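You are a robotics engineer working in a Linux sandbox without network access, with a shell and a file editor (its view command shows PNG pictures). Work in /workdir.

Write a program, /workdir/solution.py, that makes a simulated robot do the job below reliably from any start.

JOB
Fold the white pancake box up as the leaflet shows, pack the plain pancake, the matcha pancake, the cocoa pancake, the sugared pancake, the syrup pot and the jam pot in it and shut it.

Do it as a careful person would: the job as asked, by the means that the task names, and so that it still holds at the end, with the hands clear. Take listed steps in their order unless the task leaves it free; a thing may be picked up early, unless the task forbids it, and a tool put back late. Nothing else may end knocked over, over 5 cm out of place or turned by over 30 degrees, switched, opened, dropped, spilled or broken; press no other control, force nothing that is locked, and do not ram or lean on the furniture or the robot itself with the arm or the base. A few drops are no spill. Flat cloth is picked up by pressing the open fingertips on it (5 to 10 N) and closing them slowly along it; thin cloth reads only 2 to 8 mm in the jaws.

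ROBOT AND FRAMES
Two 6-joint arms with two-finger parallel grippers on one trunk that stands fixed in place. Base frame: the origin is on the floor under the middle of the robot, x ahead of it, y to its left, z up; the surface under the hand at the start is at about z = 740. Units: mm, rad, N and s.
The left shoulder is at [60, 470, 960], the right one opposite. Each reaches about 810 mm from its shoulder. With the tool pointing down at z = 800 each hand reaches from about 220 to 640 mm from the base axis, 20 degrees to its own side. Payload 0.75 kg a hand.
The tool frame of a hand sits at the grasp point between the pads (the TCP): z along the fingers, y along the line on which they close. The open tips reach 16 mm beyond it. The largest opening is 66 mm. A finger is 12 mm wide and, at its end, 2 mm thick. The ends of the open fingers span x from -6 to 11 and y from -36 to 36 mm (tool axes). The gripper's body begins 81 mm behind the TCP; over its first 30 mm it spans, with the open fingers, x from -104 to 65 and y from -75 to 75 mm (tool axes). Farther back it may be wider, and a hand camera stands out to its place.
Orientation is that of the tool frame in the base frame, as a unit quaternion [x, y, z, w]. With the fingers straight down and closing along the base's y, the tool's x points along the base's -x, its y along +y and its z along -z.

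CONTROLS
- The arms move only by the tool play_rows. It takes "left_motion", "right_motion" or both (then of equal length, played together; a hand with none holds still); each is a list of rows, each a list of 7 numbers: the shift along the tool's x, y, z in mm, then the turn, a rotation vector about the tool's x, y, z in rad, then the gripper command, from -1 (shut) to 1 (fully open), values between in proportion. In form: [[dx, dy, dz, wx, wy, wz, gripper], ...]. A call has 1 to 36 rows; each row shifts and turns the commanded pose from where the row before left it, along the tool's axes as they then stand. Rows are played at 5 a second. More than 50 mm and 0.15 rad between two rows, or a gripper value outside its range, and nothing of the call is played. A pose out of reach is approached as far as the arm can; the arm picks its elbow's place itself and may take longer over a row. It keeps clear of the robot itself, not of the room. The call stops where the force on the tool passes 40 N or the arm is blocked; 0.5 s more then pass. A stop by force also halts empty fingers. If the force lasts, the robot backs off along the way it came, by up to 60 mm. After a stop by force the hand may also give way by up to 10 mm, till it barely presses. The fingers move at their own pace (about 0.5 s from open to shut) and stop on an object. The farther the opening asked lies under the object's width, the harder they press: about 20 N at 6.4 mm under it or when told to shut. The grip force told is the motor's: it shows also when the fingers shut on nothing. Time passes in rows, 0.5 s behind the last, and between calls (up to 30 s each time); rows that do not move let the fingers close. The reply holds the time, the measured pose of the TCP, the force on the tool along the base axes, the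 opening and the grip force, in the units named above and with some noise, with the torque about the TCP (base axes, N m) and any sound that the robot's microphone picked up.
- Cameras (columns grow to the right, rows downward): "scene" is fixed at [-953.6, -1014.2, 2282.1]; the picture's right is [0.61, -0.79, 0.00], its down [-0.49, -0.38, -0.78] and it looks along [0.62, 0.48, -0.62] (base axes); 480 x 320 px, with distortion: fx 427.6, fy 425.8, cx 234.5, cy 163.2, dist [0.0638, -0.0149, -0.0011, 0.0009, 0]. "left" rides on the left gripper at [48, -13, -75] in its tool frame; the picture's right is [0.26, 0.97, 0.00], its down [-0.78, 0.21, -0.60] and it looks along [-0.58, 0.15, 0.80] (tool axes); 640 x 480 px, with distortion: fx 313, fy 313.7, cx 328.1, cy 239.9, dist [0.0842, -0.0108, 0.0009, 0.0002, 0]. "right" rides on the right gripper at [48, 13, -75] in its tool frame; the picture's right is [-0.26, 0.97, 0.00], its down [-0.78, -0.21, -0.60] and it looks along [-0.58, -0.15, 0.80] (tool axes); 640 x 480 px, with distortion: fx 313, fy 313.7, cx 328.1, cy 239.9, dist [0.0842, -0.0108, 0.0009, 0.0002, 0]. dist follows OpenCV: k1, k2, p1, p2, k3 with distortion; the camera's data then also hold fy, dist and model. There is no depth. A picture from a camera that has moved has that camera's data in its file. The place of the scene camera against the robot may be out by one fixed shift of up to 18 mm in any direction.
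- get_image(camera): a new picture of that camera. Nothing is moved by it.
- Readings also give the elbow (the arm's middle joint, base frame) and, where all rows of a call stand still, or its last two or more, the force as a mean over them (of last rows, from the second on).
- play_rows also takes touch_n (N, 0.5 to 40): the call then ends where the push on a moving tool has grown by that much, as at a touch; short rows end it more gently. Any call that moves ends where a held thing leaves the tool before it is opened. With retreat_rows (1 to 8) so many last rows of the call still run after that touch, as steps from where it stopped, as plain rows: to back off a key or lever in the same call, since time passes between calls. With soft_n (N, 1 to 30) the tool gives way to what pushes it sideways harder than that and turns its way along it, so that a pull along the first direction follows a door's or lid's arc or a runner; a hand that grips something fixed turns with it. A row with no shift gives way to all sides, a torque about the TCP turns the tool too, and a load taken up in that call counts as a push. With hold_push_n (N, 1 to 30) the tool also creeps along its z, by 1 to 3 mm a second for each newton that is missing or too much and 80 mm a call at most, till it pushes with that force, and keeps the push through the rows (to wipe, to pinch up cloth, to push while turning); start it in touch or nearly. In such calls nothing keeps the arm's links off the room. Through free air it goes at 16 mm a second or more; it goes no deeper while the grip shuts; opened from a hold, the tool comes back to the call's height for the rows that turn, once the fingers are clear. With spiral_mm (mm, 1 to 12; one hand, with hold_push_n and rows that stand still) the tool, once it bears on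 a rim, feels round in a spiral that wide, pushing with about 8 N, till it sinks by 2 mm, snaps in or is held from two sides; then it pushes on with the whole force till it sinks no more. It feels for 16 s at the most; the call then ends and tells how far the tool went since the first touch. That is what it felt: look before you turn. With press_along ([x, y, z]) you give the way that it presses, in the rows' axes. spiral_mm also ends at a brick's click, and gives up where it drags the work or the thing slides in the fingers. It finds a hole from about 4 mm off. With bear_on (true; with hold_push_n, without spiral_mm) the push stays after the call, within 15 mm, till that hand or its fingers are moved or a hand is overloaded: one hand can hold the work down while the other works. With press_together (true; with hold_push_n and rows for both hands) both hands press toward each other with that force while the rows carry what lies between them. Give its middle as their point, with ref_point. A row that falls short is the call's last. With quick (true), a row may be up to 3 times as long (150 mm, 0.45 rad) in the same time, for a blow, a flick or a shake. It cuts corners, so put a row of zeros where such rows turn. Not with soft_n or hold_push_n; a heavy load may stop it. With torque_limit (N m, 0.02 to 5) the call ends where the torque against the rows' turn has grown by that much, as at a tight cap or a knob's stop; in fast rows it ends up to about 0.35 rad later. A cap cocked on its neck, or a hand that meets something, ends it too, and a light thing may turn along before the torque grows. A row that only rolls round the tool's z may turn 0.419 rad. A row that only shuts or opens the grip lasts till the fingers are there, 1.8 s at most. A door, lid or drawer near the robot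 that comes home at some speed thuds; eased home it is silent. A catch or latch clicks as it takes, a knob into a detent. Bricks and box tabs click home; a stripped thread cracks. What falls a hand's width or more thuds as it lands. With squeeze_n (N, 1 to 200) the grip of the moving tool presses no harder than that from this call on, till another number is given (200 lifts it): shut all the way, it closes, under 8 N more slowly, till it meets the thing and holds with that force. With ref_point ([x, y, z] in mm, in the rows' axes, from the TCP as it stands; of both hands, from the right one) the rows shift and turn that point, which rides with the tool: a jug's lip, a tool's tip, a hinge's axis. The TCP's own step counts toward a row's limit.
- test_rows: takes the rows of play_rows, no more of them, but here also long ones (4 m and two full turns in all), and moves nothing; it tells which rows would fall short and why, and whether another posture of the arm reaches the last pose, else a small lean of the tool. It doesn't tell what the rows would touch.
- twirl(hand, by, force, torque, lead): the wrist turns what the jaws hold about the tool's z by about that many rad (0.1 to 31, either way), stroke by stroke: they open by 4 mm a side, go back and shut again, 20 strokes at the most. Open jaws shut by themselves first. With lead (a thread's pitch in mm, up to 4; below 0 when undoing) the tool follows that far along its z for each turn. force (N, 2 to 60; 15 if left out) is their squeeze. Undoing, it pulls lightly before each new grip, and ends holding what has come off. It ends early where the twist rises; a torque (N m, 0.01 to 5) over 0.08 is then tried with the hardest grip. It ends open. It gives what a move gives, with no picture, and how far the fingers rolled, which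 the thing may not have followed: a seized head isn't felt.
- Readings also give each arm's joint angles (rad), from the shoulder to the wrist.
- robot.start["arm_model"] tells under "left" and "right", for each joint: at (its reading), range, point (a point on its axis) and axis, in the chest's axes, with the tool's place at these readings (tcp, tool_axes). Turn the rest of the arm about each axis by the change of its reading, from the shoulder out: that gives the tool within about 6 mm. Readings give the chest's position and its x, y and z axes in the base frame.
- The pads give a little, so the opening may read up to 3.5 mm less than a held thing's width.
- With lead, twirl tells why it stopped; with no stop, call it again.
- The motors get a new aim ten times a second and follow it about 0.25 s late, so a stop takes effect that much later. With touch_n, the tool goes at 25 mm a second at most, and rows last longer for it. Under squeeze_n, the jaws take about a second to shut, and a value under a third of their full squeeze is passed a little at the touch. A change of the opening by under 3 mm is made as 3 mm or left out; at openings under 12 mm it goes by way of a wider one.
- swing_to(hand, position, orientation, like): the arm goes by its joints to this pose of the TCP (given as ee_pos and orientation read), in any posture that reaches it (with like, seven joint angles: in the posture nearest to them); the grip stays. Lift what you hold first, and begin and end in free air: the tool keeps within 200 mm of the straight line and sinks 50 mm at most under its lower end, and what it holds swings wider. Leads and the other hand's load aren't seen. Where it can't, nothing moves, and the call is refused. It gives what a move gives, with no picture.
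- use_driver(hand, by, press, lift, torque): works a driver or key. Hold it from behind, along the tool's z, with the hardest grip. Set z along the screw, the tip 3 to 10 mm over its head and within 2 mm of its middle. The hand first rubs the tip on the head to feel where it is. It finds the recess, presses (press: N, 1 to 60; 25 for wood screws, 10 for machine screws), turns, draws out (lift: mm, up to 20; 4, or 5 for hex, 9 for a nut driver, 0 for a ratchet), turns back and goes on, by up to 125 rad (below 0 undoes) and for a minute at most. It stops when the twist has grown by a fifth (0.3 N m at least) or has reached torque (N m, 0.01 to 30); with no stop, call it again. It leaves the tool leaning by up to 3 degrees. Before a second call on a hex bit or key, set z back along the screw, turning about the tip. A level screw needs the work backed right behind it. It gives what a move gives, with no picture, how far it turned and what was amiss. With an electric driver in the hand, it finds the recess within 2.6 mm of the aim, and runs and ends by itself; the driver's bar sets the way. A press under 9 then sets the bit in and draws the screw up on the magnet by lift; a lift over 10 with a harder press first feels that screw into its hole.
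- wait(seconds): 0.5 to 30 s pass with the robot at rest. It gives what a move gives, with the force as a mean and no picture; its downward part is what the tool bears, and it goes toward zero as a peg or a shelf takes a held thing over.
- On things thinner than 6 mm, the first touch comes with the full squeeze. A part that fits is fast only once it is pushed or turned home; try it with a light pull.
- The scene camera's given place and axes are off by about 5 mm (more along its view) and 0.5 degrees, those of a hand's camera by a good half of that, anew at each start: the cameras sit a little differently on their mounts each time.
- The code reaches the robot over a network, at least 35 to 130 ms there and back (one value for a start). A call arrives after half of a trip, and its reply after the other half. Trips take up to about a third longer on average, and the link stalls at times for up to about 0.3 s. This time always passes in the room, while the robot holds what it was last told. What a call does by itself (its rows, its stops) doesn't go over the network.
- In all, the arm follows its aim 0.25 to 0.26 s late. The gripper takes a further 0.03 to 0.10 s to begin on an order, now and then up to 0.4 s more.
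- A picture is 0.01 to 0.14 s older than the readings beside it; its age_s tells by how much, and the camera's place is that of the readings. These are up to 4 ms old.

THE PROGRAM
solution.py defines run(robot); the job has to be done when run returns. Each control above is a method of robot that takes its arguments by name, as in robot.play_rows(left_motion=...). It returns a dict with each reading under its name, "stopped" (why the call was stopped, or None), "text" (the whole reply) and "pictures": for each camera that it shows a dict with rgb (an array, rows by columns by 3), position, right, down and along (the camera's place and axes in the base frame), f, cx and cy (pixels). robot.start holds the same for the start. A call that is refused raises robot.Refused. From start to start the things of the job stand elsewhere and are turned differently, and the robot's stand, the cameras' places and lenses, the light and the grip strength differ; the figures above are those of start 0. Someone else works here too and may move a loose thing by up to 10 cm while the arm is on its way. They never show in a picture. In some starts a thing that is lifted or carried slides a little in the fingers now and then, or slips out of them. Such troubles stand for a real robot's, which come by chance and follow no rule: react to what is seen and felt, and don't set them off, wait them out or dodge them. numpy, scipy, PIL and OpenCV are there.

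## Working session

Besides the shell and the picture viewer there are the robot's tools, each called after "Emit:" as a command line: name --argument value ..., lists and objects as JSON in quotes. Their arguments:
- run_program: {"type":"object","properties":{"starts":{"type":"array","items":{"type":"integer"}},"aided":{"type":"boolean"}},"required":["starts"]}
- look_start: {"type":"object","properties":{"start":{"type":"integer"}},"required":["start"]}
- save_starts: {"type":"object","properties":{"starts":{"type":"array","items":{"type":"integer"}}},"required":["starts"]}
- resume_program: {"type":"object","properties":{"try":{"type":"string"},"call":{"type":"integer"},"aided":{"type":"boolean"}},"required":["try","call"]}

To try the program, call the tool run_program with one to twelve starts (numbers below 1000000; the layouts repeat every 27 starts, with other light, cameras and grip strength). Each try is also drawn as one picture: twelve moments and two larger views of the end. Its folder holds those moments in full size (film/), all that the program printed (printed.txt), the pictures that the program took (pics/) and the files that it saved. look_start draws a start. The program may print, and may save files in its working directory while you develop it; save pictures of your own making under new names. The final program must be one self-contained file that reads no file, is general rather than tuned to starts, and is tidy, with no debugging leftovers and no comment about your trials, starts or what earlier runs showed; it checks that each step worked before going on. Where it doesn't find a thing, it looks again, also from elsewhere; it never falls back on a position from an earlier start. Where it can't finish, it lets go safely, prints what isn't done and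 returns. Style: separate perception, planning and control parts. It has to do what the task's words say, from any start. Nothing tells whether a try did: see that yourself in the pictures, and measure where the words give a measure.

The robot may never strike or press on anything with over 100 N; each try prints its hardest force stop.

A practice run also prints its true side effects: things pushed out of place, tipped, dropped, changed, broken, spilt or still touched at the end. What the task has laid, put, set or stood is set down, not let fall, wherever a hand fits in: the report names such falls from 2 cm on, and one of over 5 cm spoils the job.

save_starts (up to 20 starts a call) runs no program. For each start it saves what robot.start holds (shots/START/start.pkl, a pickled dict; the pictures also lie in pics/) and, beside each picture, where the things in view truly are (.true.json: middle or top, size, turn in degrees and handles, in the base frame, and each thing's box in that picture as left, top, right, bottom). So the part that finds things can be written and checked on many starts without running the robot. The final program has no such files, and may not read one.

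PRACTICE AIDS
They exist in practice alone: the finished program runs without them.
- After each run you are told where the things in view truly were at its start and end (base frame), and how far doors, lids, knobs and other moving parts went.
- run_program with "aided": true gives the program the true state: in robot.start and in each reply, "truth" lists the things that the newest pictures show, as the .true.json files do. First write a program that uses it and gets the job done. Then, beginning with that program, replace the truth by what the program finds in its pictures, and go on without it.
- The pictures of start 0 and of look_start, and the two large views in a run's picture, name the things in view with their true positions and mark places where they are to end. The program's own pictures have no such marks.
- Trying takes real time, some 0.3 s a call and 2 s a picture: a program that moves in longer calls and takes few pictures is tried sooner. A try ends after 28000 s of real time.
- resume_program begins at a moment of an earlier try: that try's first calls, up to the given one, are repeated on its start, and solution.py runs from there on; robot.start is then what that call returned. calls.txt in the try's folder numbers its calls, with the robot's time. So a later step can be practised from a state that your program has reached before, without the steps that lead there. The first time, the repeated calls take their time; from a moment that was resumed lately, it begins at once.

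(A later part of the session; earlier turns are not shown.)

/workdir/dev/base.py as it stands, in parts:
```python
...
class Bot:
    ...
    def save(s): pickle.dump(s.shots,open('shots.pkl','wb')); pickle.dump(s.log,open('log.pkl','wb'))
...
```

View /workdir/pics/packed076.png

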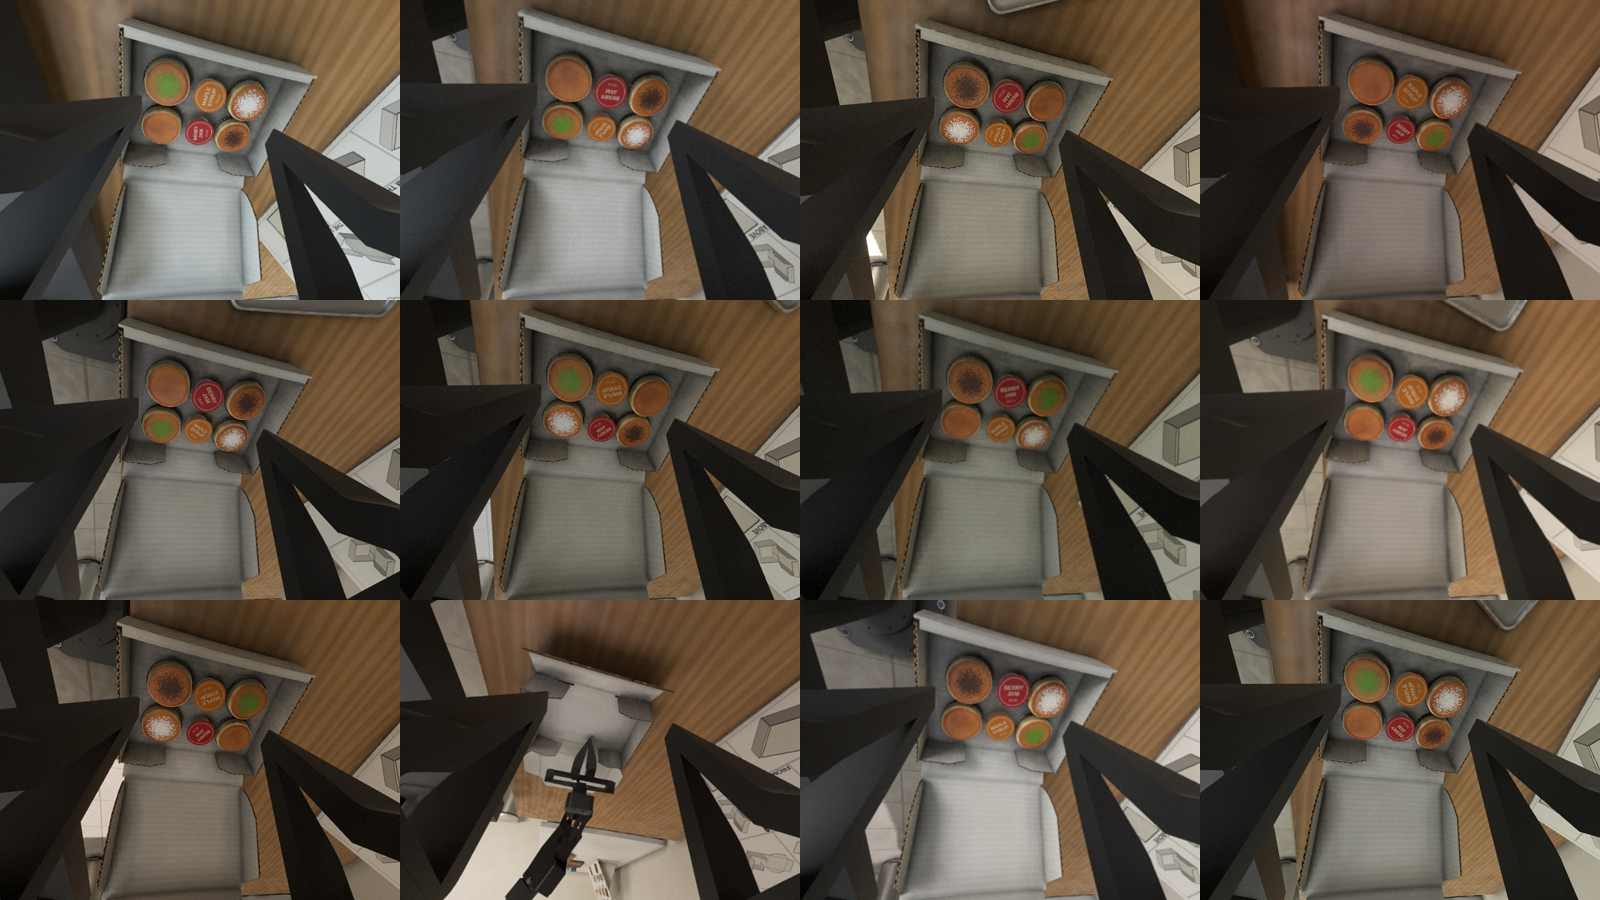

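```bash
cd /workdir; dev/build; python3 -c "import solution; print(len(open('solution.py').readlines()), solution.run)"; grep -n "open(\|sys\.\|pickle\|truth" solution.py
```

```text
1744 <function run at 0x7fb6aa411120>
```

Emit:
run_program --starts '[136,137,139,141,142,144,145,146,147,148,150,151]'

```text
start 136: the program ran to its end; ended at 1271 s after 398 calls; force stops 0; side effects: none; picture: runs/091_start136/film.png
truly, at the start (base frame, mm): white pancake box middle [429.0, -114.0, 741.0], turned 163.0 degrees; plain pancake middle [493.0, 210.0, 756.0], turned -92.0 degrees; white pancake box inside top [428.0, -115.0, 743.0], turned 163.0 degrees; matcha pancake middle [496.0, 296.0, 756.0], turned -12.0 degrees; cocoa pancake middle [403.0, 213.0, 756.0], turned 68.0 degrees; sugared pancake middle [406.0, 299.0, 756.0], turned 148.0 degrees; syrup pot middle [313.0, 216.0, 756.0], turned 88.0 degrees; jam pot middle [316.0, 302.0, 756.0], turned 88.0 degrees; white pancake box right front ear middle [337.0, 26.0, 741.0], turned to -0.0 degrees (shut 90.0, open 0.0); white pancake box right side middle [306.0, -76.0, 741.0], turned to 0.0 degrees (shut 90.0, open 0.0); white pancake box front wall middle [460.0, -10.0, 741.0], turned to -0.0 degrees (shut 90.0, open 0.0); white pancake box wall top middle [469.0, 19.0, 741.0], turned to -0.0 degrees (shut 90.0, open 0.0); white pancake box inner wall middle [477.0, 47.0, 741.0], turned to -0.0 degrees (shut 90.0, open 0.0); white pancake box right back ear middle [275.0, -179.0, 741.0], turned to 0.0 degrees (shut 90.0, open 0.0); white pancake box back wall middle [397.0, -217.0, 741.0], turned to -0.0 degrees (shut 90.0, open 0.0); white pancake box left front ear middle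 [582.0, -48.0, 741.0], turned to -0.0 degrees (shut 90.0, open 0.0)
truly, at the end (base frame, mm): steel tray middle [402.0, 256.0, 746.0], turned 88.0 degrees; white pancake box wall top middle [354.0, 60.0, 795.0], turned to 84.8 degrees (shut 90.0, open 0.0); white pancake box back wall middle [357.0, -100.0, 768.0], turned to 90.1 degrees (shut 90.0, open 0.0); white pancake box right back ear middle [285.0, -98.0, 768.0], turned to 89.7 degrees (shut 90.0, open 0.0); white pancake box front wall middle [354.0, 63.0, 768.0], turned to 89.5 degrees (shut 90.0, open 0.0); white pancake box inner wall middle [354.0, 56.0, 769.0], turned to 94.4 degrees (shut 90.0, open 0.0); white pancake box right front ear middle [282.0, 58.0, 768.0], turned to 89.6 degrees (shut 90.0, open 0.0); white pancake box lid flap middle [354.0, 53.0, 766.0], turned to 87.8 degrees (shut 90.0, open 0.0); white pancake box lid middle [356.0, -24.0, 791.0], turned to 92.4 degrees (shut 90.0, open 0.0)
truly, parts that move: white pancake box right front ear turns from 90 (shut) to 0 (open) degrees: -0 at the start, -33.9 to 149.8 on the way, 89.6 at the end; white pancake box right side turns from 90 (shut) to 0 (open) degrees: 0 at the start, 0 to 148.1 on the way, 89.8 at the end; white pancake box front wall turns from 90 (shut) to 0 (open) degrees: -0 at the start, -0 to 90.9 on the way, 89.5 at the end; white pancake box wall top turns from 90 (shut) to 0 (open) degrees: -0 at the start, -0.1 to 94.2 on the way, 84.8 at the end; white pancake box inner wall turns from 90 (shut) to 0 (open) degrees: -0 at the start, -0 to 109.5 on the way, 94.4 at the end; white pancake box right back ear turns from 90 (shut) to 0 (open) degrees: 0 at the start, -33.9 to 148.4 on the way, 89.7 at the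 end; white pancake box back wall turns from 90 (shut) to 0 (open) degrees: -0 at the start, -0.7 to 90.5 on the way, 90.1 at the end; white pancake box left front ear turns from 90 (shut) to 0 (open) degrees: -0 at the start, -55 to 150.6 on the way, 89.6 at the end
The box is folded, packed and shut.

start 137: the program ran to its end; ended at 1225 s after 393 calls; force stops 0; side effects: none; picture: runs/091_start137/film.png
truly, at the start (base frame, mm): white pancake box middle [415.0, -110.0, 741.0], turned 165.0 degrees; plain pancake middle [332.0, 227.0, 756.0], turned 145.0 degrees; white pancake box inside top [415.0, -111.0, 743.0], turned 165.0 degrees; matcha pancake middle [402.0, 177.0, 756.0], turned -135.0 degrees; cocoa pancake middle [384.0, 300.0, 756.0], turned -55.0 degrees; sugared pancake middle [454.0, 251.0, 756.0], turned 25.0 degrees; syrup pot middle [436.0, 374.0, 756.0], turned -35.0 degrees; jam pot middle [506.0, 324.0, 756.0], turned -35.0 degrees; white pancake box right front ear middle [320.0, 28.0, 741.0], turned to -0.0 degrees (shut 90.0, open 0.0); white pancake box right side middle [292.0, -76.0, 741.0], turned to 0.0 degrees (shut 90.0, open 0.0); white pancake box front wall middle [444.0, -5.0, 741.0], turned to -0.0 degrees (shut 90.0, open 0.0); white pancake box wall top middle [452.0, 24.0, 741.0], turned to -0.0 degrees (shut 90.0, open 0.0); white pancake box inner wall middle [460.0, 52.0, 741.0], turned to -0.0 degrees (shut 90.0, open 0.0); white pancake box right back ear middle [263.0, -179.0, 741.0], turned to 0.0 degrees (shut 90.0, open 0.0); steel tray middle [420.0, 277.0, 746.0], turned -35.0 degrees; white pancake box back wall middle [386.0, -214.0, 741.0], turned to -0.0 degrees (shut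 90.0, open 0.0)
truly, at the end (base frame, mm): white pancake box middle [351.0, -14.0, 741.0], turned -180.0 degrees; steel tray middle [420.0, 277.0, 746.0], turned -35.0 degrees; white pancake box wall top middle [351.0, 65.0, 795.0], turned to 87.5 degrees (shut 90.0, open 0.0); white pancake box front wall middle [351.0, 68.0, 768.0], turned to 89.5 degrees (shut 90.0, open 0.0); white pancake box back wall middle [352.0, -96.0, 768.0], turned to 89.7 degrees (shut 90.0, open 0.0); white pancake box inner wall middle [351.0, 61.0, 769.0], turned to 91.7 degrees (shut 90.0, open 0.0); white pancake box right front ear middle [278.0, 64.0, 768.0], turned to 89.6 degrees (shut 90.0, open 0.0); white pancake box right back ear middle [279.0, -92.0, 768.0], turned to 90.1 degrees (shut 90.0, open 0.0); white pancake box lid flap middle [351.0, 57.0, 766.0], turned to 87.3 degrees (shut 90.0, open 0.0); white pancake box lid middle [351.0, -19.0, 791.0], turned to 92.8 degrees (shut 90.0, open 0.0)
truly, parts that move: white pancake box right front ear turns from 90 (shut) to 0 (open) degrees: -0 at the start, -36.2 to 149.2 on the way, 89.6 at the end; white pancake box right side turns from 90 (shut) to 0 (open) degrees: 0 at the start, 0 to 148.7 on the way, 89.6 at the end; white pancake box front wall turns from 90 (shut) to 0 (open) degrees: -0 at the start, -0 to 91.1 on the way, 89.5 at the end; white pancake box wall top turns from 90 (shut) to 0 (open) degrees: -0 at the start, -0 to 96.5 on the way, 87.5 at the end; white pancake box inner wall turns from 90 (shut) to 0 (open) degrees: -0 at the start, -0 to 109.2 on the way, 91.7 at the end; white pancake box right back ear turns from 90 (shut) to 0 (open) degrees: 0 at the start, -36.2 to 149.3 on the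 way, 90.1 at the end; white pancake box back wall turns from 90 (shut) to 0 (open) degrees: -0 at the start, -0.2 to 90.5 on the way, 89.7 at the end; white pancake box right lid wing turns from 90 (shut) to 0 (open) degrees: 0 at the start, 0 to 148.2 on the way, 88.5 at the end
The box is folded, packed and shut.

start 139: the program ran to its end; ended at 1152 s after 371 calls; force stops 0; side effects: none; picture: runs/091_start139/film.png
truly, at the start (base frame, mm): white pancake box middle [426.0, -184.0, 741.0], turned -177.0 degrees; plain pancake middle [546.0, 158.0, 756.0], turned -90.0 degrees; white pancake box inside top [426.0, -185.0, 743.0], turned -177.0 degrees; matcha pancake middle [546.0, 244.0, 756.0], turned -10.0 degrees; cocoa pancake middle [456.0, 158.0, 756.0], turned 70.0 degrees; sugared pancake middle [456.0, 244.0, 756.0], turned 150.0 degrees; syrup pot middle [366.0, 158.0, 756.0], turned 90.0 degrees; jam pot middle [366.0, 244.0, 756.0], turned 90.0 degrees; white pancake box right front ear middle [291.0, -84.0, 741.0], turned to -0.0 degrees (shut 90.0, open 0.0); white pancake box inner wall middle [416.0, -16.0, 741.0], turned to -0.0 degrees (shut 90.0, open 0.0); white pancake box wall top middle [417.0, -46.0, 741.0], turned to -0.0 degrees (shut 90.0, open 0.0); white pancake box front wall middle [419.0, -75.0, 741.0], turned to -0.0 degrees (shut 90.0, open 0.0); white pancake box right side middle [298.0, -191.0, 741.0], turned to 0.0 degrees (shut 90.0, open 0.0); steel tray middle [454.0, 201.0, 746.0], turned 90.0 degrees; white pancake box left front ear middle [547.0, -69.0, 741.0], turned to -0.0 degrees (shut 90.0, open 0.0); white pancake box right back ear middle [304.0, -299.0, 741.0], turned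 to 0.0 degrees (shut 90.0, open 0.0)
truly, at the end (base frame, mm): white pancake box middle [352.0, -12.0, 741.0], turned -178.0 degrees; steel tray middle [454.0, 201.0, 746.0], turned 90.0 degrees; white pancake box wall top middle [349.0, 66.0, 795.0], turned to 87.3 degrees (shut 90.0, open 0.0); white pancake box front wall middle [348.0, 70.0, 768.0], turned to 89.5 degrees (shut 90.0, open 0.0); white pancake box back wall middle [355.0, -95.0, 768.0], turned to 87.7 degrees (shut 90.0, open 0.0); white pancake box inner wall middle [349.0, 62.0, 769.0], turned to 91.9 degrees (shut 90.0, open 0.0); white pancake box right front ear middle [276.0, 63.0, 768.0], turned to 89.6 degrees (shut 90.0, open 0.0); white pancake box lid flap middle [349.0, 58.0, 768.0], turned to 85.9 degrees (shut 90.0, open 0.0); white pancake box lid middle [352.0, -19.0, 792.0], turned to 93.9 degrees (shut 90.0, open 0.0)
truly, parts that move: white pancake box right front ear turns from 90 (shut) to 0 (open) degrees: -0 at the start, -38.8 to 149.6 on the way, 89.6 at the end; white pancake box inner wall turns from 90 (shut) to 0 (open) degrees: -0 at the start, -0 to 109.5 on the way, 91.9 at the end; white pancake box wall top turns from 90 (shut) to 0 (open) degrees: -0 at the start, -0 to 96.4 on the way, 87.3 at the end; white pancake box front wall turns from 90 (shut) to 0 (open) degrees: -0 at the start, -0 to 91 on the way, 89.5 at the end; white pancake box right side turns from 90 (shut) to 0 (open) degrees: 0 at the start, 0 to 149.3 on the way, 89.9 at the end; white pancake box left front ear turns from 90 (shut) to 0 (open) degrees: -0 at the start, -27.9 to 148.5 on the way, 89.6 at the end; white pancake box right back ear turns from 90 (shut) to 0 (open) degrees: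 0 at the start, -38.8 to 151 on the way, 89.5 at the end; white pancake box back wall turns from 90 (shut) to 0 (open) degrees: -0 at the start, -0.1 to 90.5 on the way, 87.7 at the end
The box is folded, packed and shut.

start 141: the program ran to its end; ended at 1193 s after 386 calls; force stops 0; side effects: none; picture: runs/091_start141/film.png
truly, at the start (base frame, mm): white pancake box middle [363.0, -101.0, 741.0], turned 178.0 degrees; plain pancake middle [502.0, 243.0, 756.0], turned -121.0 degrees; white pancake box inside top [363.0, -103.0, 743.0], turned 178.0 degrees; matcha pancake middle [546.0, 317.0, 756.0], turned -41.0 degrees; cocoa pancake middle [424.0, 289.0, 756.0], turned 39.0 degrees; sugared pancake middle [469.0, 363.0, 756.0], turned 119.0 degrees; syrup pot middle [347.0, 335.0, 756.0], turned 59.0 degrees; jam pot middle [391.0, 409.0, 756.0], turned 59.0 degrees; steel tray middle [445.0, 327.0, 746.0], turned 59.0 degrees; white pancake box right front ear middle [239.0, 11.0, 741.0], turned to -0.0 degrees (shut 90.0, open 0.0); white pancake box front wall middle [367.0, 7.0, 741.0], turned to -0.0 degrees (shut 90.0, open 0.0); white pancake box wall top middle [368.0, 37.0, 741.0], turned to -0.0 degrees (shut 90.0, open 0.0); white pancake box right side middle [235.0, -97.0, 741.0], turned to 0.0 degrees (shut 90.0, open 0.0); white pancake box inner wall middle [369.0, 67.0, 741.0], turned to -0.0 degrees (shut 90.0, open 0.0); white pancake box right back ear middle [232.0, -204.0, 741.0], turned to 0.0 degrees (shut 90.0, open 0.0); white pancake box left front ear middle [495.0, 3.0, 741.0], turned to -0.0 degrees (shut 90.0, open 0.0)
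truly, at the end (base frame, mm): white pancake box middle [348.0, -12.0, 741.0], turned -180.0 degrees; steel tray middle [445.0, 327.0, 746.0], turned 59.0 degrees; white pancake box wall top middle [347.0, 66.0, 795.0], turned to 86.9 degrees (shut 90.0, open 0.0); white pancake box front wall middle [347.0, 70.0, 768.0], turned to 89.5 degrees (shut 90.0, open 0.0); white pancake box back wall middle [348.0, -95.0, 768.0], turned to 87.7 degrees (shut 90.0, open 0.0); white pancake box inner wall middle [347.0, 62.0, 769.0], turned to 92.3 degrees (shut 90.0, open 0.0); white pancake box right front ear middle [275.0, 66.0, 768.0], turned to 89.6 degrees (shut 90.0, open 0.0); white pancake box lid flap middle [347.0, 58.0, 769.0], turned to 86.3 degrees (shut 90.0, open 0.0); white pancake box right back ear middle [276.0, -91.0, 768.0], turned to 89.5 degrees (shut 90.0, open 0.0); white pancake box lid middle [348.0, -19.0, 793.0], turned to 93.5 degrees (shut 90.0, open 0.0)
truly, parts that move: white pancake box right front ear turns from 90 (shut) to 0 (open) degrees: -0 at the start, -38.7 to 149.8 on the way, 89.6 at the end; white pancake box front wall turns from 90 (shut) to 0 (open) degrees: -0 at the start, -0 to 91.1 on the way, 89.5 at the end; white pancake box wall top turns from 90 (shut) to 0 (open) degrees: -0 at the start, -0 to 96.1 on the way, 86.9 at the end; white pancake box right side turns from 90 (shut) to 0 (open) degrees: 0 at the start, 0 to 149.3 on the way, 89.6 at the end; white pancake box inner wall turns from 90 (shut) to 0 (open) degrees: -0 at the start, -0 to 109.3 on the way, 92.3 at the end; white pancake box right back ear turns from 90 (shut) to 0 (open) degrees: 0 at the start, -38.7 to 149.5 on the way, 89.5 at the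 end; white pancake box left front ear turns from 90 (shut) to 0 (open) degrees: -0 at the start, -28.1 to 148.8 on the way, 89.6 at the end; white pancake box back wall turns from 90 (shut) to 0 (open) degrees: -0 at the start, -0.2 to 90.5 on the way, 87.7 at the end
The box is folded, packed and shut.

start 142: the program ran to its end; ended at 1235 s after 388 calls; force stops 0; side effects: none; picture: runs/091_start142/film.png
truly, at the start (base frame, mm): white pancake box middle [350.0, -173.0, 741.0], turned -164.0 degrees; plain pancake middle [490.0, 192.0, 756.0], turned -134.0 degrees; white pancake box inside top [350.0, -175.0, 743.0], turned -164.0 degrees; matcha pancake middle [549.0, 255.0, 756.0], turned -54.0 degrees; cocoa pancake middle [425.0, 254.0, 756.0], turned 26.0 degrees; sugared pancake middle [484.0, 317.0, 756.0], turned 106.0 degrees; syrup pot middle [360.0, 317.0, 756.0], turned 46.0 degrees; jam pot middle [419.0, 379.0, 756.0], turned 46.0 degrees; white pancake box inner wall middle [302.0, -12.0, 741.0], turned to -0.0 degrees (shut 90.0, open 0.0); white pancake box wall top middle [311.0, -40.0, 741.0], turned to -0.0 degrees (shut 90.0, open 0.0); white pancake box front wall middle [319.0, -69.0, 741.0], turned to -0.0 degrees (shut 90.0, open 0.0); white pancake box right front ear middle [197.0, -106.0, 741.0], turned to -0.0 degrees (shut 90.0, open 0.0); white pancake box left front ear middle [442.0, -34.0, 741.0], turned to -0.0 degrees (shut 90.0, open 0.0); white pancake box right side middle [227.0, -209.0, 741.0], turned to 0.0 degrees (shut 90.0, open 0.0); white pancake box left side middle [473.0, -137.0, 741.0], turned to 0.0 degrees (shut 90.0, open 0.0); steel tray middle [453.0, 287.0, 746.0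], turned 46.0 degrees
truly, at the end (base frame, mm): white pancake box middle [350.0, -14.0, 741.0], turned -178.0 degrees; steel tray middle [453.0, 287.0, 746.0], turned 46.0 degrees; white pancake box wall top middle [348.0, 65.0, 795.0], turned to 86.2 degrees (shut 90.0, open 0.0); white pancake box back wall middle [353.0, -97.0, 768.0], turned to 87.6 degrees (shut 90.0, open 0.0); white pancake box right back ear middle [280.0, -94.0, 768.0], turned to 89.5 degrees (shut 90.0, open 0.0); white pancake box front wall middle [348.0, 68.0, 768.0], turned to 89.5 degrees (shut 90.0, open 0.0); white pancake box inner wall middle [348.0, 61.0, 769.0], turned to 93.0 degrees (shut 90.0, open 0.0); white pancake box right front ear middle [276.0, 62.0, 768.0], turned to 89.6 degrees (shut 90.0, open 0.0); white pancake box lid flap middle [348.0, 56.0, 772.0], turned to 87.1 degrees (shut 90.0, open 0.0); white pancake box lid middle [350.0, -21.0, 794.0], turned to 92.6 degrees (shut 90.0, open 0.0)
truly, parts that move: white pancake box inner wall turns from 90 (shut) to 0 (open) degrees: -0 at the start, -0 to 109.2 on the way, 93 at the end; white pancake box wall top turns from 90 (shut) to 0 (open) degrees: -0 at the start, -0 to 96.1 on the way, 86.2 at the end; white pancake box front wall turns from 90 (shut) to 0 (open) degrees: -0 at the start, -0 to 90.8 on the way, 89.5 at the end; white pancake box right front ear turns from 90 (shut) to 0 (open) degrees: -0 at the start, -45.1 to 148 on the way, 89.6 at the end; white pancake box left front ear turns from 90 (shut) to 0 (open) degrees: -0 at the start, -48.5 to 150.4 on the way, 89.6 at the end; white pancake box right side turns from 90 (shut) to 0 (open) degrees: 0 at the start, 0 to 150.9 on the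 way, 89.6 at the end; white pancake box left side turns from 90 (shut) to 0 (open) degrees: 0 at the start, 0 to 151.8 on the way, 89.9 at the end; white pancake box back wall turns from 90 (shut) to 0 (open) degrees: -0 at the start, -0.3 to 90.5 on the way, 87.6 at the end
The box is folded, packed and shut.

start 144: the program ran to its end; ended at 1241 s after 383 calls; force stops 0; side effects: none; picture: runs/091_start144/film.png
truly, at the start (base frame, mm): white pancake box middle [374.0, -129.0, 741.0], turned 161.0 degrees; plain pancake middle [505.0, 226.0, 756.0], turned -85.0 degrees; white pancake box inside top [373.0, -131.0, 743.0], turned 161.0 degrees; matcha pancake middle [497.0, 312.0, 756.0], turned -5.0 degrees; cocoa pancake middle [415.0, 218.0, 756.0], turned 75.0 degrees; sugared pancake middle [407.0, 303.0, 756.0], turned 155.0 degrees; syrup pot middle [325.0, 209.0, 756.0], turned 95.0 degrees; jam pot middle [318.0, 295.0, 756.0], turned 95.0 degrees; white pancake box front wall middle [410.0, -27.0, 741.0], turned to -0.0 degrees (shut 90.0, open 0.0); white pancake box right front ear middle [288.0, 14.0, 741.0], turned to -0.0 degrees (shut 90.0, open 0.0); white pancake box wall top middle [419.0, 1.0, 741.0], turned to -0.0 degrees (shut 90.0, open 0.0); white pancake box right side middle [253.0, -87.0, 741.0], turned to 0.0 degrees (shut 90.0, open 0.0); white pancake box inner wall middle [429.0, 29.0, 741.0], turned to -0.0 degrees (shut 90.0, open 0.0); steel tray middle [409.0, 260.0, 746.0], turned 95.0 degrees; white pancake box back wall middle [338.0, -232.0, 741.0], turned to -0.0 degrees (shut 90.0, open 0.0); white pancake box right back ear middle [218.0, -189.0, 741.0], turned to 0.0 degrees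 (shut 90.0, open 0.0)
truly, at the end (base frame, mm): white pancake box middle [347.0, -15.0, 741.0], turned -179.0 degrees; steel tray middle [409.0, 260.0, 746.0], turned 95.0 degrees; white pancake box wall top middle [346.0, 63.0, 795.0], turned to 86.9 degrees (shut 90.0, open 0.0); white pancake box front wall middle [346.0, 66.0, 768.0], turned to 89.5 degrees (shut 90.0, open 0.0); white pancake box back wall middle [348.0, -98.0, 768.0], turned to 87.7 degrees (shut 90.0, open 0.0); white pancake box inner wall middle [346.0, 59.0, 769.0], turned to 92.4 degrees (shut 90.0, open 0.0); white pancake box right back ear middle [276.0, -95.0, 768.0], turned to 89.5 degrees (shut 90.0, open 0.0); white pancake box right front ear middle [274.0, 62.0, 768.0], turned to 89.6 degrees (shut 90.0, open 0.0); white pancake box lid flap middle [346.0, 55.0, 770.0], turned to 86.5 degrees (shut 90.0, open 0.0); white pancake box lid middle [347.0, -23.0, 793.0], turned to 93.3 degrees (shut 90.0, open 0.0)
truly, parts that move: white pancake box front wall turns from 90 (shut) to 0 (open) degrees: -0 at the start, -0 to 90.6 on the way, 89.5 at the end; white pancake box right front ear turns from 90 (shut) to 0 (open) degrees: -0 at the start, -37.1 to 146.8 on the way, 89.6 at the end; white pancake box wall top turns from 90 (shut) to 0 (open) degrees: -0 at the start, -0 to 96.7 on the way, 86.9 at the end; white pancake box right side turns from 90 (shut) to 0 (open) degrees: 0 at the start, 0 to 148.9 on the way, 89.6 at the end; white pancake box inner wall turns from 90 (shut) to 0 (open) degrees: -0 at the start, -0 to 109.3 on the way, 92.4 at the end; white pancake box back wall turns from 90 (shut) to 0 (open) degrees: -0 at the start, -0.1 to 90.5 on the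 way, 87.7 at the end; white pancake box right back ear turns from 90 (shut) to 0 (open) degrees: 0 at the start, -37 to 148.6 on the way, 89.5 at the end; white pancake box left side turns from 90 (shut) to 0 (open) degrees: 0 at the start, 0 to 151.8 on the way, 90 at the end
The box is folded, packed and shut.

start 145: the program ran to its end; ended at 1173 s after 373 calls; force stops 0; side effects: none; picture: runs/091_start145/film.png
truly, at the start (base frame, mm): white pancake box middle [447.0, -142.0, 741.0], turned -164.0 degrees; plain pancake middle [289.0, 283.0, 756.0], turned 109.0 degrees; white pancake box inside top [448.0, -144.0, 743.0], turned -164.0 degrees; matcha pancake middle [317.0, 201.0, 756.0], turned -171.0 degrees; cocoa pancake middle [374.0, 312.0, 756.0], turned -91.0 degrees; sugared pancake middle [402.0, 230.0, 756.0], turned -11.0 degrees; syrup pot middle [460.0, 340.0, 756.0], turned -71.0 degrees; jam pot middle [487.0, 259.0, 756.0], turned -71.0 degrees; steel tray middle [390.0, 272.0, 746.0], turned -71.0 degrees; white pancake box right front ear middle [295.0, -73.0, 741.0], turned to -0.0 degrees (shut 90.0, open 0.0); white pancake box front wall middle [418.0, -38.0, 741.0], turned to -0.0 degrees (shut 90.0, open 0.0); white pancake box wall top middle [410.0, -9.0, 741.0], turned to -0.0 degrees (shut 90.0, open 0.0); white pancake box inner wall middle [402.0, 19.0, 741.0], turned to -0.0 degrees (shut 90.0, open 0.0); white pancake box right side middle [324.0, -177.0, 741.0], turned to 0.0 degrees (shut 90.0, open 0.0); white pancake box left front ear middle [542.0, -4.0, 741.0], turned to -0.0 degrees (shut 90.0, open 0.0); white pancake box left side middle [571.0, -108.0, 741.0], turned to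 0.0 degrees (shut 90.0, open 0.0)
truly, at the end (base frame, mm): white pancake box middle [355.0, -18.0, 741.0], turned -179.0 degrees; steel tray middle [390.0, 272.0, 746.0], turned -71.0 degrees; white pancake box wall top middle [355.0, 60.0, 795.0], turned to 86.6 degrees (shut 90.0, open 0.0); white pancake box back wall middle [356.0, -101.0, 768.0], turned to 87.6 degrees (shut 90.0, open 0.0); white pancake box right back ear middle [284.0, -98.0, 768.0], turned to 89.5 degrees (shut 90.0, open 0.0); white pancake box front wall middle [355.0, 64.0, 768.0], turned to 89.5 degrees (shut 90.0, open 0.0); white pancake box inner wall middle [355.0, 56.0, 769.0], turned to 92.6 degrees (shut 90.0, open 0.0); white pancake box right front ear middle [282.0, 59.0, 768.0], turned to 89.6 degrees (shut 90.0, open 0.0); white pancake box lid flap middle [355.0, 52.0, 770.0], turned to 86.7 degrees (shut 90.0, open 0.0); white pancake box lid middle [356.0, -25.0, 794.0], turned to 93.0 degrees (shut 90.0, open 0.0)
truly, parts that move: white pancake box right front ear turns from 90 (shut) to 0 (open) degrees: -0 at the start, -29.5 to 147 on the way, 89.6 at the end; white pancake box front wall turns from 90 (shut) to 0 (open) degrees: -0 at the start, -0 to 91.1 on the way, 89.5 at the end; white pancake box wall top turns from 90 (shut) to 0 (open) degrees: -0 at the start, -0 to 94.7 on the way, 86.6 at the end; white pancake box inner wall turns from 90 (shut) to 0 (open) degrees: -0 at the start, -0 to 109.3 on the way, 92.6 at the end; white pancake box right side turns from 90 (shut) to 0 (open) degrees: 0 at the start, 0 to 147.2 on the way, 89.6 at the end; white pancake box left front ear turns from 90 (shut) to 0 (open) degrees: -0 at the start, -27.9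 to 150.9 on the way, 89.6 at the end; white pancake box left side turns from 90 (shut) to 0 (open) degrees: 0 at the start, 0 to 146.8 on the way, 89.8 at the end; white pancake box right back ear turns from 90 (shut) to 0 (open) degrees: 0 at the start, -29.5 to 149.2 on the way, 89.5 at the end
The box is folded, packed and shut.

start 146: the program ran to its end; ended at 1263 s after 403 calls; force stops 0; side effects: none; picture: runs/091_start146/film.png
truly, at the start (base frame, mm): white pancake box middle [336.0, -52.0, 741.0], turned -174.0 degrees; plain pancake middle [633.0, 193.0, 756.0], turned -102.0 degrees; white pancake box inside top [337.0, -54.0, 743.0], turned -174.0 degrees; matcha pancake middle [651.0, 277.0, 756.0], turned -22.0 degrees; cocoa pancake middle [545.0, 212.0, 756.0], turned 58.0 degrees; sugared pancake middle [563.0, 296.0, 756.0], turned 138.0 degrees; syrup pot middle [457.0, 230.0, 756.0], turned 78.0 degrees; jam pot middle [474.0, 314.0, 756.0], turned 78.0 degrees; white pancake box front wall middle [325.0, 56.0, 741.0], turned to -0.0 degrees (shut 90.0, open 0.0); white pancake box left side middle [464.0, -38.0, 741.0], turned to 0.0 degrees (shut 90.0, open 0.0); white pancake box back wall middle [348.0, -160.0, 741.0], turned to -0.0 degrees (shut 90.0, open 0.0); white pancake box wall top middle [322.0, 85.0, 741.0], turned to -0.0 degrees (shut 90.0, open 0.0); white pancake box left front ear middle [452.0, 68.0, 741.0], turned to -0.0 degrees (shut 90.0, open 0.0); white pancake box right side middle [209.0, -66.0, 741.0], turned to -0.0 degrees (shut 90.0, open 0.0); white pancake box left back ear middle [475.0, -145.0, 741.0], turned to 0.0 degrees (shut 90.0, open 0.0); white pancake box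 inner wall middle [319.0, 114.0, 741.0], turned to -0.0 degrees (shut 90.0, open 0.0)
truly, at the end (base frame, mm): steel tray middle [552.0, 254.0, 746.0], turned 78.0 degrees; white pancake box wall top middle [354.0, 67.0, 795.0], turned to 87.6 degrees (shut 90.0, open 0.0); white pancake box back wall middle [352.0, -93.0, 768.0], turned to 90.1 degrees (shut 90.0, open 0.0); white pancake box front wall middle [354.0, 70.0, 768.0], turned to 89.5 degrees (shut 90.0, open 0.0); white pancake box right front ear middle [282.0, 68.0, 768.0], turned to 89.6 degrees (shut 90.0, open 0.0); white pancake box inner wall middle [354.0, 63.0, 769.0], turned to 91.6 degrees (shut 90.0, open 0.0); white pancake box lid flap middle [354.0, 60.0, 766.0], turned to 87.8 degrees (shut 90.0, open 0.0); white pancake box lid middle [353.0, -16.0, 791.0], turned to 92.4 degrees (shut 90.0, open 0.0)
truly, parts that move: white pancake box front wall turns from 90 (shut) to 0 (open) degrees: -0 at the start, -0 to 91.5 on the way, 89.5 at the end; white pancake box left side turns from 90 (shut) to 0 (open) degrees: 0 at the start, 0 to 147.5 on the way, 90.1 at the end; white pancake box back wall turns from 90 (shut) to 0 (open) degrees: -0 at the start, -0.3 to 90.5 on the way, 90.1 at the end; white pancake box wall top turns from 90 (shut) to 0 (open) degrees: -0 at the start, -0.1 to 97.3 on the way, 87.6 at the end; white pancake box left front ear turns from 90 (shut) to 0 (open) degrees: -0 at the start, -31 to 148.2 on the way, 89.6 at the end; white pancake box right side turns from 90 (shut) to 0 (open) degrees: -0 at the start, -0 to 153 on the way, 89.6 at the end; white pancake box left back ear turns from 90 (shut) to 0 (open) degrees: 0 at the start, -31 to 149.2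 on the way, 89.7 at the end; white pancake box inner wall turns from 90 (shut) to 0 (open) degrees: -0 at the start, -0 to 109.3 on the way, 91.6 at the end
The box is folded, packed and shut.

start 147: the program ran to its end; ended at 1254 s after 391 calls; force stops 0; side effects: none; picture: runs/091_start147/film.png
truly, at the start (base frame, mm): white pancake box middle [351.0, -54.0, 741.0], turned -161.0 degrees; plain pancake middle [463.0, 261.0, 756.0], turned -108.0 degrees; white pancake box inside top [351.0, -56.0, 743.0], turned -161.0 degrees; matcha pancake middle [489.0, 342.0, 756.0], turned -28.0 degrees; cocoa pancake middle [377.0, 288.0, 756.0], turned 52.0 degrees; sugared pancake middle [403.0, 370.0, 756.0], turned 132.0 degrees; white pancake box front wall middle [315.0, 48.0, 741.0], turned to -0.0 degrees (shut 90.0, open 0.0); white pancake box wall top middle [306.0, 76.0, 741.0], turned to -0.0 degrees (shut 90.0, open 0.0); white pancake box inner wall middle [296.0, 104.0, 741.0], turned to -0.0 degrees (shut 90.0, open 0.0); white pancake box left front ear middle [437.0, 89.0, 741.0], turned to -0.0 degrees (shut 90.0, open 0.0); white pancake box left side middle [472.0, -13.0, 741.0], turned to 0.0 degrees (shut 90.0, open 0.0); white pancake box right front ear middle [195.0, 5.0, 741.0], turned to -0.0 degrees (shut 90.0, open 0.0); steel tray middle [388.0, 330.0, 746.0], turned 72.0 degrees; white pancake box right side middle [230.0, -96.0, 741.0], turned to 0.0 degrees (shut 90.0, open 0.0); white pancake box back wall middle [386.0, -157.0, 741.0], turned to -0.0 degrees (shut 90.0, open 0.0); white pancake box left back ear middle [507.0, -114.0, 741.0], turned to 0.0 degrees (shut 90.0, open 0.0)
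truly, at the end (base frame, mm): white pancake box middle [354.0, -21.0, 741.0], turned 180.0 degrees; steel tray middle [388.0, 330.0, 746.0], turned 72.0 degrees; white pancake box wall top middle [355.0, 58.0, 795.0], turned to 87.3 degrees (shut 90.0, open 0.0); white pancake box back wall middle [353.0, -104.0, 768.0], turned to 87.7 degrees (shut 90.0, open 0.0); white pancake box front wall middle [355.0, 61.0, 768.0], turned to 89.5 degrees (shut 90.0, open 0.0); white pancake box right front ear middle [283.0, 58.0, 768.0], turned to 89.6 degrees (shut 90.0, open 0.0); white pancake box inner wall middle [355.0, 54.0, 769.0], turned to 92.0 degrees (shut 90.0, open 0.0); white pancake box lid flap middle [355.0, 49.0, 770.0], turned to 86.6 degrees (shut 90.0, open 0.0); white pancake box lid middle [354.0, -28.0, 793.0], turned to 93.2 degrees (shut 90.0, open 0.0)
truly, parts that move: white pancake box front wall turns from 90 (shut) to 0 (open) degrees: -0 at the start, -0 to 91.3 on the way, 89.5 at the end; white pancake box wall top turns from 90 (shut) to 0 (open) degrees: -0 at the start, -0 to 97.1 on the way, 87.3 at the end; white pancake box inner wall turns from 90 (shut) to 0 (open) degrees: -0 at the start, -0 to 109.4 on the way, 92 at the end; white pancake box left front ear turns from 90 (shut) to 0 (open) degrees: -0 at the start, -28.9 to 149.9 on the way, 89.6 at the end; white pancake box left side turns from 90 (shut) to 0 (open) degrees: 0 at the start, 0 to 147.1 on the way, 90.2 at the end; white pancake box right front ear turns from 90 (shut) to 0 (open) degrees: -0 at the start, -42.4 to 148.9 on the way, 89.6 at the end; white pancake box right side turns from 90 (shut) to 0 (open) degrees: 0 at the start, 0 to 150.2 on the way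, 90.3 at the end; white pancake box back wall turns from 90 (shut) to 0 (open) degrees: -0 at the start, -0.1 to 90.5 on the way, 87.7 at the end
The box is folded, packed and shut.

start 148: the program ran to its end; ended at 1239 s after 399 calls; force stops 0; side effects: none; picture: runs/091_start148/film.png
truly, at the start (base frame, mm): white pancake box middle [469.0, -175.0, 741.0], turned 167.0 degrees; plain pancake middle [312.0, 196.0, 756.0], turned 158.0 degrees; white pancake box inside top [469.0, -177.0, 743.0], turned 167.0 degrees; matcha pancake middle [392.0, 164.0, 756.0], turned -122.0 degrees; cocoa pancake middle [346.0, 280.0, 756.0], turned -42.0 degrees; sugared pancake middle [426.0, 247.0, 756.0], turned 38.0 degrees; syrup pot middle [380.0, 363.0, 756.0], turned -22.0 degrees; jam pot middle [459.0, 331.0, 756.0], turned -22.0 degrees; white pancake box right front ear middle [369.0, -41.0, 741.0], turned to -0.0 degrees (shut 90.0, open 0.0); white pancake box right side middle [344.0, -145.0, 741.0], turned to 0.0 degrees (shut 90.0, open 0.0); white pancake box front wall middle [494.0, -70.0, 741.0], turned to -0.0 degrees (shut 90.0, open 0.0); white pancake box wall top middle [501.0, -40.0, 741.0], turned to -0.0 degrees (shut 90.0, open 0.0); white pancake box inner wall middle [508.0, -12.0, 741.0], turned to -0.0 degrees (shut 90.0, open 0.0); white pancake box right back ear middle [320.0, -250.0, 741.0], turned to 0.0 degrees (shut 90.0, open 0.0); steel tray middle [386.0, 265.0, 746.0], turned -22.0 degrees; white pancake box back wall middle [444.0, -280.0, 741.0], turned to -0.0 degrees (shut 90.0, open 0.0)
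truly, at the end (base frame, mm): white pancake box middle [356.0, -17.0, 741.0], turned -178.0 degrees; steel tray middle [387.0, 265.0, 746.0], turned -22.0 degrees; white pancake box wall top middle [353.0, 62.0, 795.0], turned to 87.9 degrees (shut 90.0, open 0.0); white pancake box back wall middle [358.0, -99.0, 768.0], turned to 87.7 degrees (shut 90.0, open 0.0); white pancake box front wall middle [353.0, 65.0, 768.0], turned to 89.5 degrees (shut 90.0, open 0.0); white pancake box inner wall middle [353.0, 58.0, 769.0], turned to 91.3 degrees (shut 90.0, open 0.0); white pancake box right front ear middle [281.0, 60.0, 768.0], turned to 89.6 degrees (shut 90.0, open 0.0); white pancake box lid flap middle [354.0, 54.0, 767.0], turned to 85.5 degrees (shut 90.0, open 0.0); white pancake box lid middle [356.0, -24.0, 792.0], turned to 94.3 degrees (shut 90.0, open 0.0)
truly, parts that move: white pancake box right front ear turns from 90 (shut) to 0 (open) degrees: -0 at the start, -38.5 to 149.4 on the way, 89.6 at the end; white pancake box right side turns from 90 (shut) to 0 (open) degrees: 0 at the start, 0 to 149.2 on the way, 89.9 at the end; white pancake box front wall turns from 90 (shut) to 0 (open) degrees: -0 at the start, -0 to 90.8 on the way, 89.5 at the end; white pancake box wall top turns from 90 (shut) to 0 (open) degrees: -0 at the start, -0 to 96.3 on the way, 87.9 at the end; white pancake box inner wall turns from 90 (shut) to 0 (open) degrees: -0 at the start, -0 to 109.2 on the way, 91.3 at the end; white pancake box right back ear turns from 90 (shut) to 0 (open) degrees: 0 at the start, -38.5 to 150.2 on the way, 89.5 at the end; white pancake box back wall turns from 90 (shut) to 0 (open) degrees: -0 at the start, -0.3 to 90.5 on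 the way, 87.7 at the end; white pancake box lid turns from 90 (shut) to 0 (open) degrees: 0 at the start, -0.5 to 94.3 on the way, 94.3 at the end
The box is folded, packed and shut.

start 150: the program ran to its end; ended at 1156 s after 363 calls; force stops 0; side effects: none; picture: runs/091_start150/film.png
truly, at the start (base frame, mm): white pancake box middle [338.0, -91.0, 741.0], turned -162.0 degrees; plain pancake middle [561.0, 329.0, 756.0], turned -62.0 degrees; white pancake box inside top [338.0, -93.0, 743.0], turned -162.0 degrees; matcha pancake middle [520.0, 405.0, 756.0], turned 18.0 degrees; cocoa pancake middle [482.0, 287.0, 756.0], turned 98.0 degrees; sugared pancake middle [441.0, 362.0, 756.0], turned 178.0 degrees; syrup pot middle [403.0, 244.0, 756.0], turned 118.0 degrees; jam pot middle [362.0, 319.0, 756.0], turned 118.0 degrees; white pancake box front wall middle [304.0, 12.0, 741.0], turned to -0.0 degrees (shut 90.0, open 0.0); white pancake box wall top middle [295.0, 40.0, 741.0], turned to -0.0 degrees (shut 90.0, open 0.0); white pancake box inner wall middle [285.0, 68.0, 741.0], turned to -0.0 degrees (shut 90.0, open 0.0); white pancake box right front ear middle [182.0, -29.0, 741.0], turned to -0.0 degrees (shut 90.0, open 0.0); white pancake box left front ear middle [426.0, 51.0, 741.0], turned to -0.0 degrees (shut 90.0, open 0.0); white pancake box right side middle [216.0, -131.0, 741.0], turned to -0.0 degrees (shut 90.0, open 0.0); white pancake box left side middle [459.0, -51.0, 741.0], turned to 0.0 degrees (shut 90.0, open 0.0); white pancake box back wall middle [371.0, -194.0, 741.0], turned to -0.0 degrees (shut 90.0, open 0.0)
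truly, at the end (base frame, mm): white pancake box middle [354.0, -15.0, 741.0], turned 179.0 degrees; steel tray middle [460.0, 324.0, 746.0], turned 118.0 degrees; white pancake box wall top middle [356.0, 63.0, 794.0], turned to 90.9 degrees (shut 90.0, open 0.0); white pancake box front wall middle [356.0, 66.0, 768.0], turned to 89.5 degrees (shut 90.0, open 0.0); white pancake box back wall middle [353.0, -98.0, 768.0], turned to 87.6 degrees (shut 90.0, open 0.0); white pancake box right front ear middle [283.0, 64.0, 768.0], turned to 89.6 degrees (shut 90.0, open 0.0); white pancake box inner wall middle [356.0, 59.0, 768.0], turned to 88.4 degrees (shut 90.0, open 0.0); white pancake box lid flap middle [355.0, 55.0, 772.0], turned to 87.3 degrees (shut 90.0, open 0.0); white pancake box right back ear middle [281.0, -93.0, 768.0], turned to 89.5 degrees (shut 90.0, open 0.0); white pancake box lid middle [354.0, -23.0, 794.0], turned to 92.4 degrees (shut 90.0, open 0.0)
truly, parts that move: white pancake box front wall turns from 90 (shut) to 0 (open) degrees: -0 at the start, -0 to 90.5 on the way, 89.5 at the end; white pancake box wall top turns from 90 (shut) to 0 (open) degrees: -0 at the start, -0 to 97.2 on the way, 90.9 at the end; white pancake box inner wall turns from 90 (shut) to 0 (open) degrees: -0 at the start, -0 to 109.5 on the way, 88.4 at the end; white pancake box right front ear turns from 90 (shut) to 0 (open) degrees: -0 at the start, -39.3 to 148.9 on the way, 89.6 at the end; white pancake box left front ear turns from 90 (shut) to 0 (open) degrees: -0 at the start, -37.5 to 149.4 on the way, 89.6 at the end; white pancake box right side turns from 90 (shut) to 0 (open) degrees: -0 at the start, -0 to 149.4 on the way, 89.5 at the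 end; white pancake box left side turns from 90 (shut) to 0 (open) degrees: 0 at the start, 0 to 149 on the way, 90.1 at the end; white pancake box back wall turns from 90 (shut) to 0 (open) degrees: -0 at the start, -0.2 to 90.5 on the way, 87.6 at the end
The box is folded, packed and shut.

start 151: the program ran to its end; ended at 1194 s after 382 calls; force stops 0; side effects: none; picture: runs/091_start151/film.png
truly, at the start (base frame, mm): white pancake box middle [341.0, -123.0, 741.0], turned 167.0 degrees; plain pancake middle [402.0, 417.0, 756.0], turned 18.0 degrees; white pancake box inside top [341.0, -125.0, 743.0], turned 167.0 degrees; matcha pancake middle [320.0, 391.0, 756.0], turned 98.0 degrees; cocoa pancake middle [429.0, 331.0, 756.0], turned 178.0 degrees; sugared pancake middle [347.0, 305.0, 756.0], turned -102.0 degrees; syrup pot middle [457.0, 245.0, 756.0], turned -162.0 degrees; jam pot middle [375.0, 219.0, 756.0], turned -162.0 degrees; white pancake box right front ear middle [240.0, 10.0, 741.0], turned to -0.0 degrees (shut 90.0, open 0.0); white pancake box front wall middle [365.0, -18.0, 741.0], turned to -0.0 degrees (shut 90.0, open 0.0); white pancake box wall top middle [372.0, 11.0, 741.0], turned to -0.0 degrees (shut 90.0, open 0.0); white pancake box inner wall middle [378.0, 40.0, 741.0], turned to -0.0 degrees (shut 90.0, open 0.0); white pancake box right side middle [216.0, -95.0, 741.0], turned to 0.0 degrees (shut 90.0, open 0.0); white pancake box left front ear middle [490.0, -47.0, 741.0], turned to -0.0 degrees (shut 90.0, open 0.0); white pancake box right back ear middle [192.0, -199.0, 741.0], turned to 0.0 degrees (shut 90.0, open 0.0); white pancake box back wall middle [317.0, -229.0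, 741.0], turned to -0.0 degrees (shut 90.0, open 0.0)
truly, at the end (base frame, mm): white pancake box middle [360.0, -21.0, 741.0], turned -179.0 degrees; steel tray middle [389.0, 316.0, 746.0], turned -162.0 degrees; white pancake box wall top middle [358.0, 58.0, 795.0], turned to 86.5 degrees (shut 90.0, open 0.0); white pancake box back wall middle [362.0, -103.0, 768.0], turned to 87.7 degrees (shut 90.0, open 0.0); white pancake box right back ear middle [289.0, -101.0, 768.0], turned to 89.5 degrees (shut 90.0, open 0.0); white pancake box front wall middle [358.0, 61.0, 768.0], turned to 89.5 degrees (shut 90.0, open 0.0); white pancake box inner wall middle [358.0, 54.0, 769.0], turned to 92.7 degrees (shut 90.0, open 0.0); white pancake box right front ear middle [286.0, 56.0, 768.0], turned to 89.6 degrees (shut 90.0, open 0.0); white pancake box lid flap middle [358.0, 50.0, 769.0], turned to 86.4 degrees (shut 90.0, open 0.0); white pancake box lid middle [360.0, -28.0, 793.0], turned to 93.4 degrees (shut 90.0, open 0.0)
truly, parts that move: white pancake box right front ear turns from 90 (shut) to 0 (open) degrees: -0 at the start, -36.8 to 148.5 on the way, 89.6 at the end; white pancake box front wall turns from 90 (shut) to 0 (open) degrees: -0 at the start, -0 to 91.8 on the way, 89.5 at the end; white pancake box wall top turns from 90 (shut) to 0 (open) degrees: -0 at the start, -0 to 96.2 on the way, 86.5 at the end; white pancake box inner wall turns from 90 (shut) to 0 (open) degrees: -0 at the start, -0 to 109.7 on the way, 92.7 at the end; white pancake box right side turns from 90 (shut) to 0 (open) degrees: 0 at the start, 0 to 148.8 on the way, 89.9 at the end; white pancake box left front ear turns from 90 (shut) to 0 (open) degrees: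 -0 at the start, -29.7 to 151.7 on the way, 89.6 at the end; white pancake box right back ear turns from 90 (shut) to 0 (open) degrees: 0 at the start, -36.8 to 150.2 on the way, 89.5 at the end; white pancake box back wall turns from 90 (shut) to 0 (open) degrees: -0 at the start, -0.1 to 90.5 on the way, 87.7 at the end
The box is folded, packed and shut.
```

```bash
cd /workdir; cp solution.py old/solution_091.py; cat > dev/mont.py <<'E'
from PIL import Image
import glob,sys
W=Image.new('RGB',(6*280,4*210))
for i,d in enumerate(sorted(glob.glob('runs/%s_*'%sys.argv[1]))):
    fs=sorted(glob.glob(d+'/pics/*_left.png'))
    for k,f in enumerate(fs[-2:]): W.paste(Image.open(f).convert('RGB').resize((280,210)),((i%6)*280,((i//6)*2+k)*210))
W.save('pics/packed%s.png'%sys.argv[1])
E
python3 dev/mont.py 091
```

```text
(no output)
```

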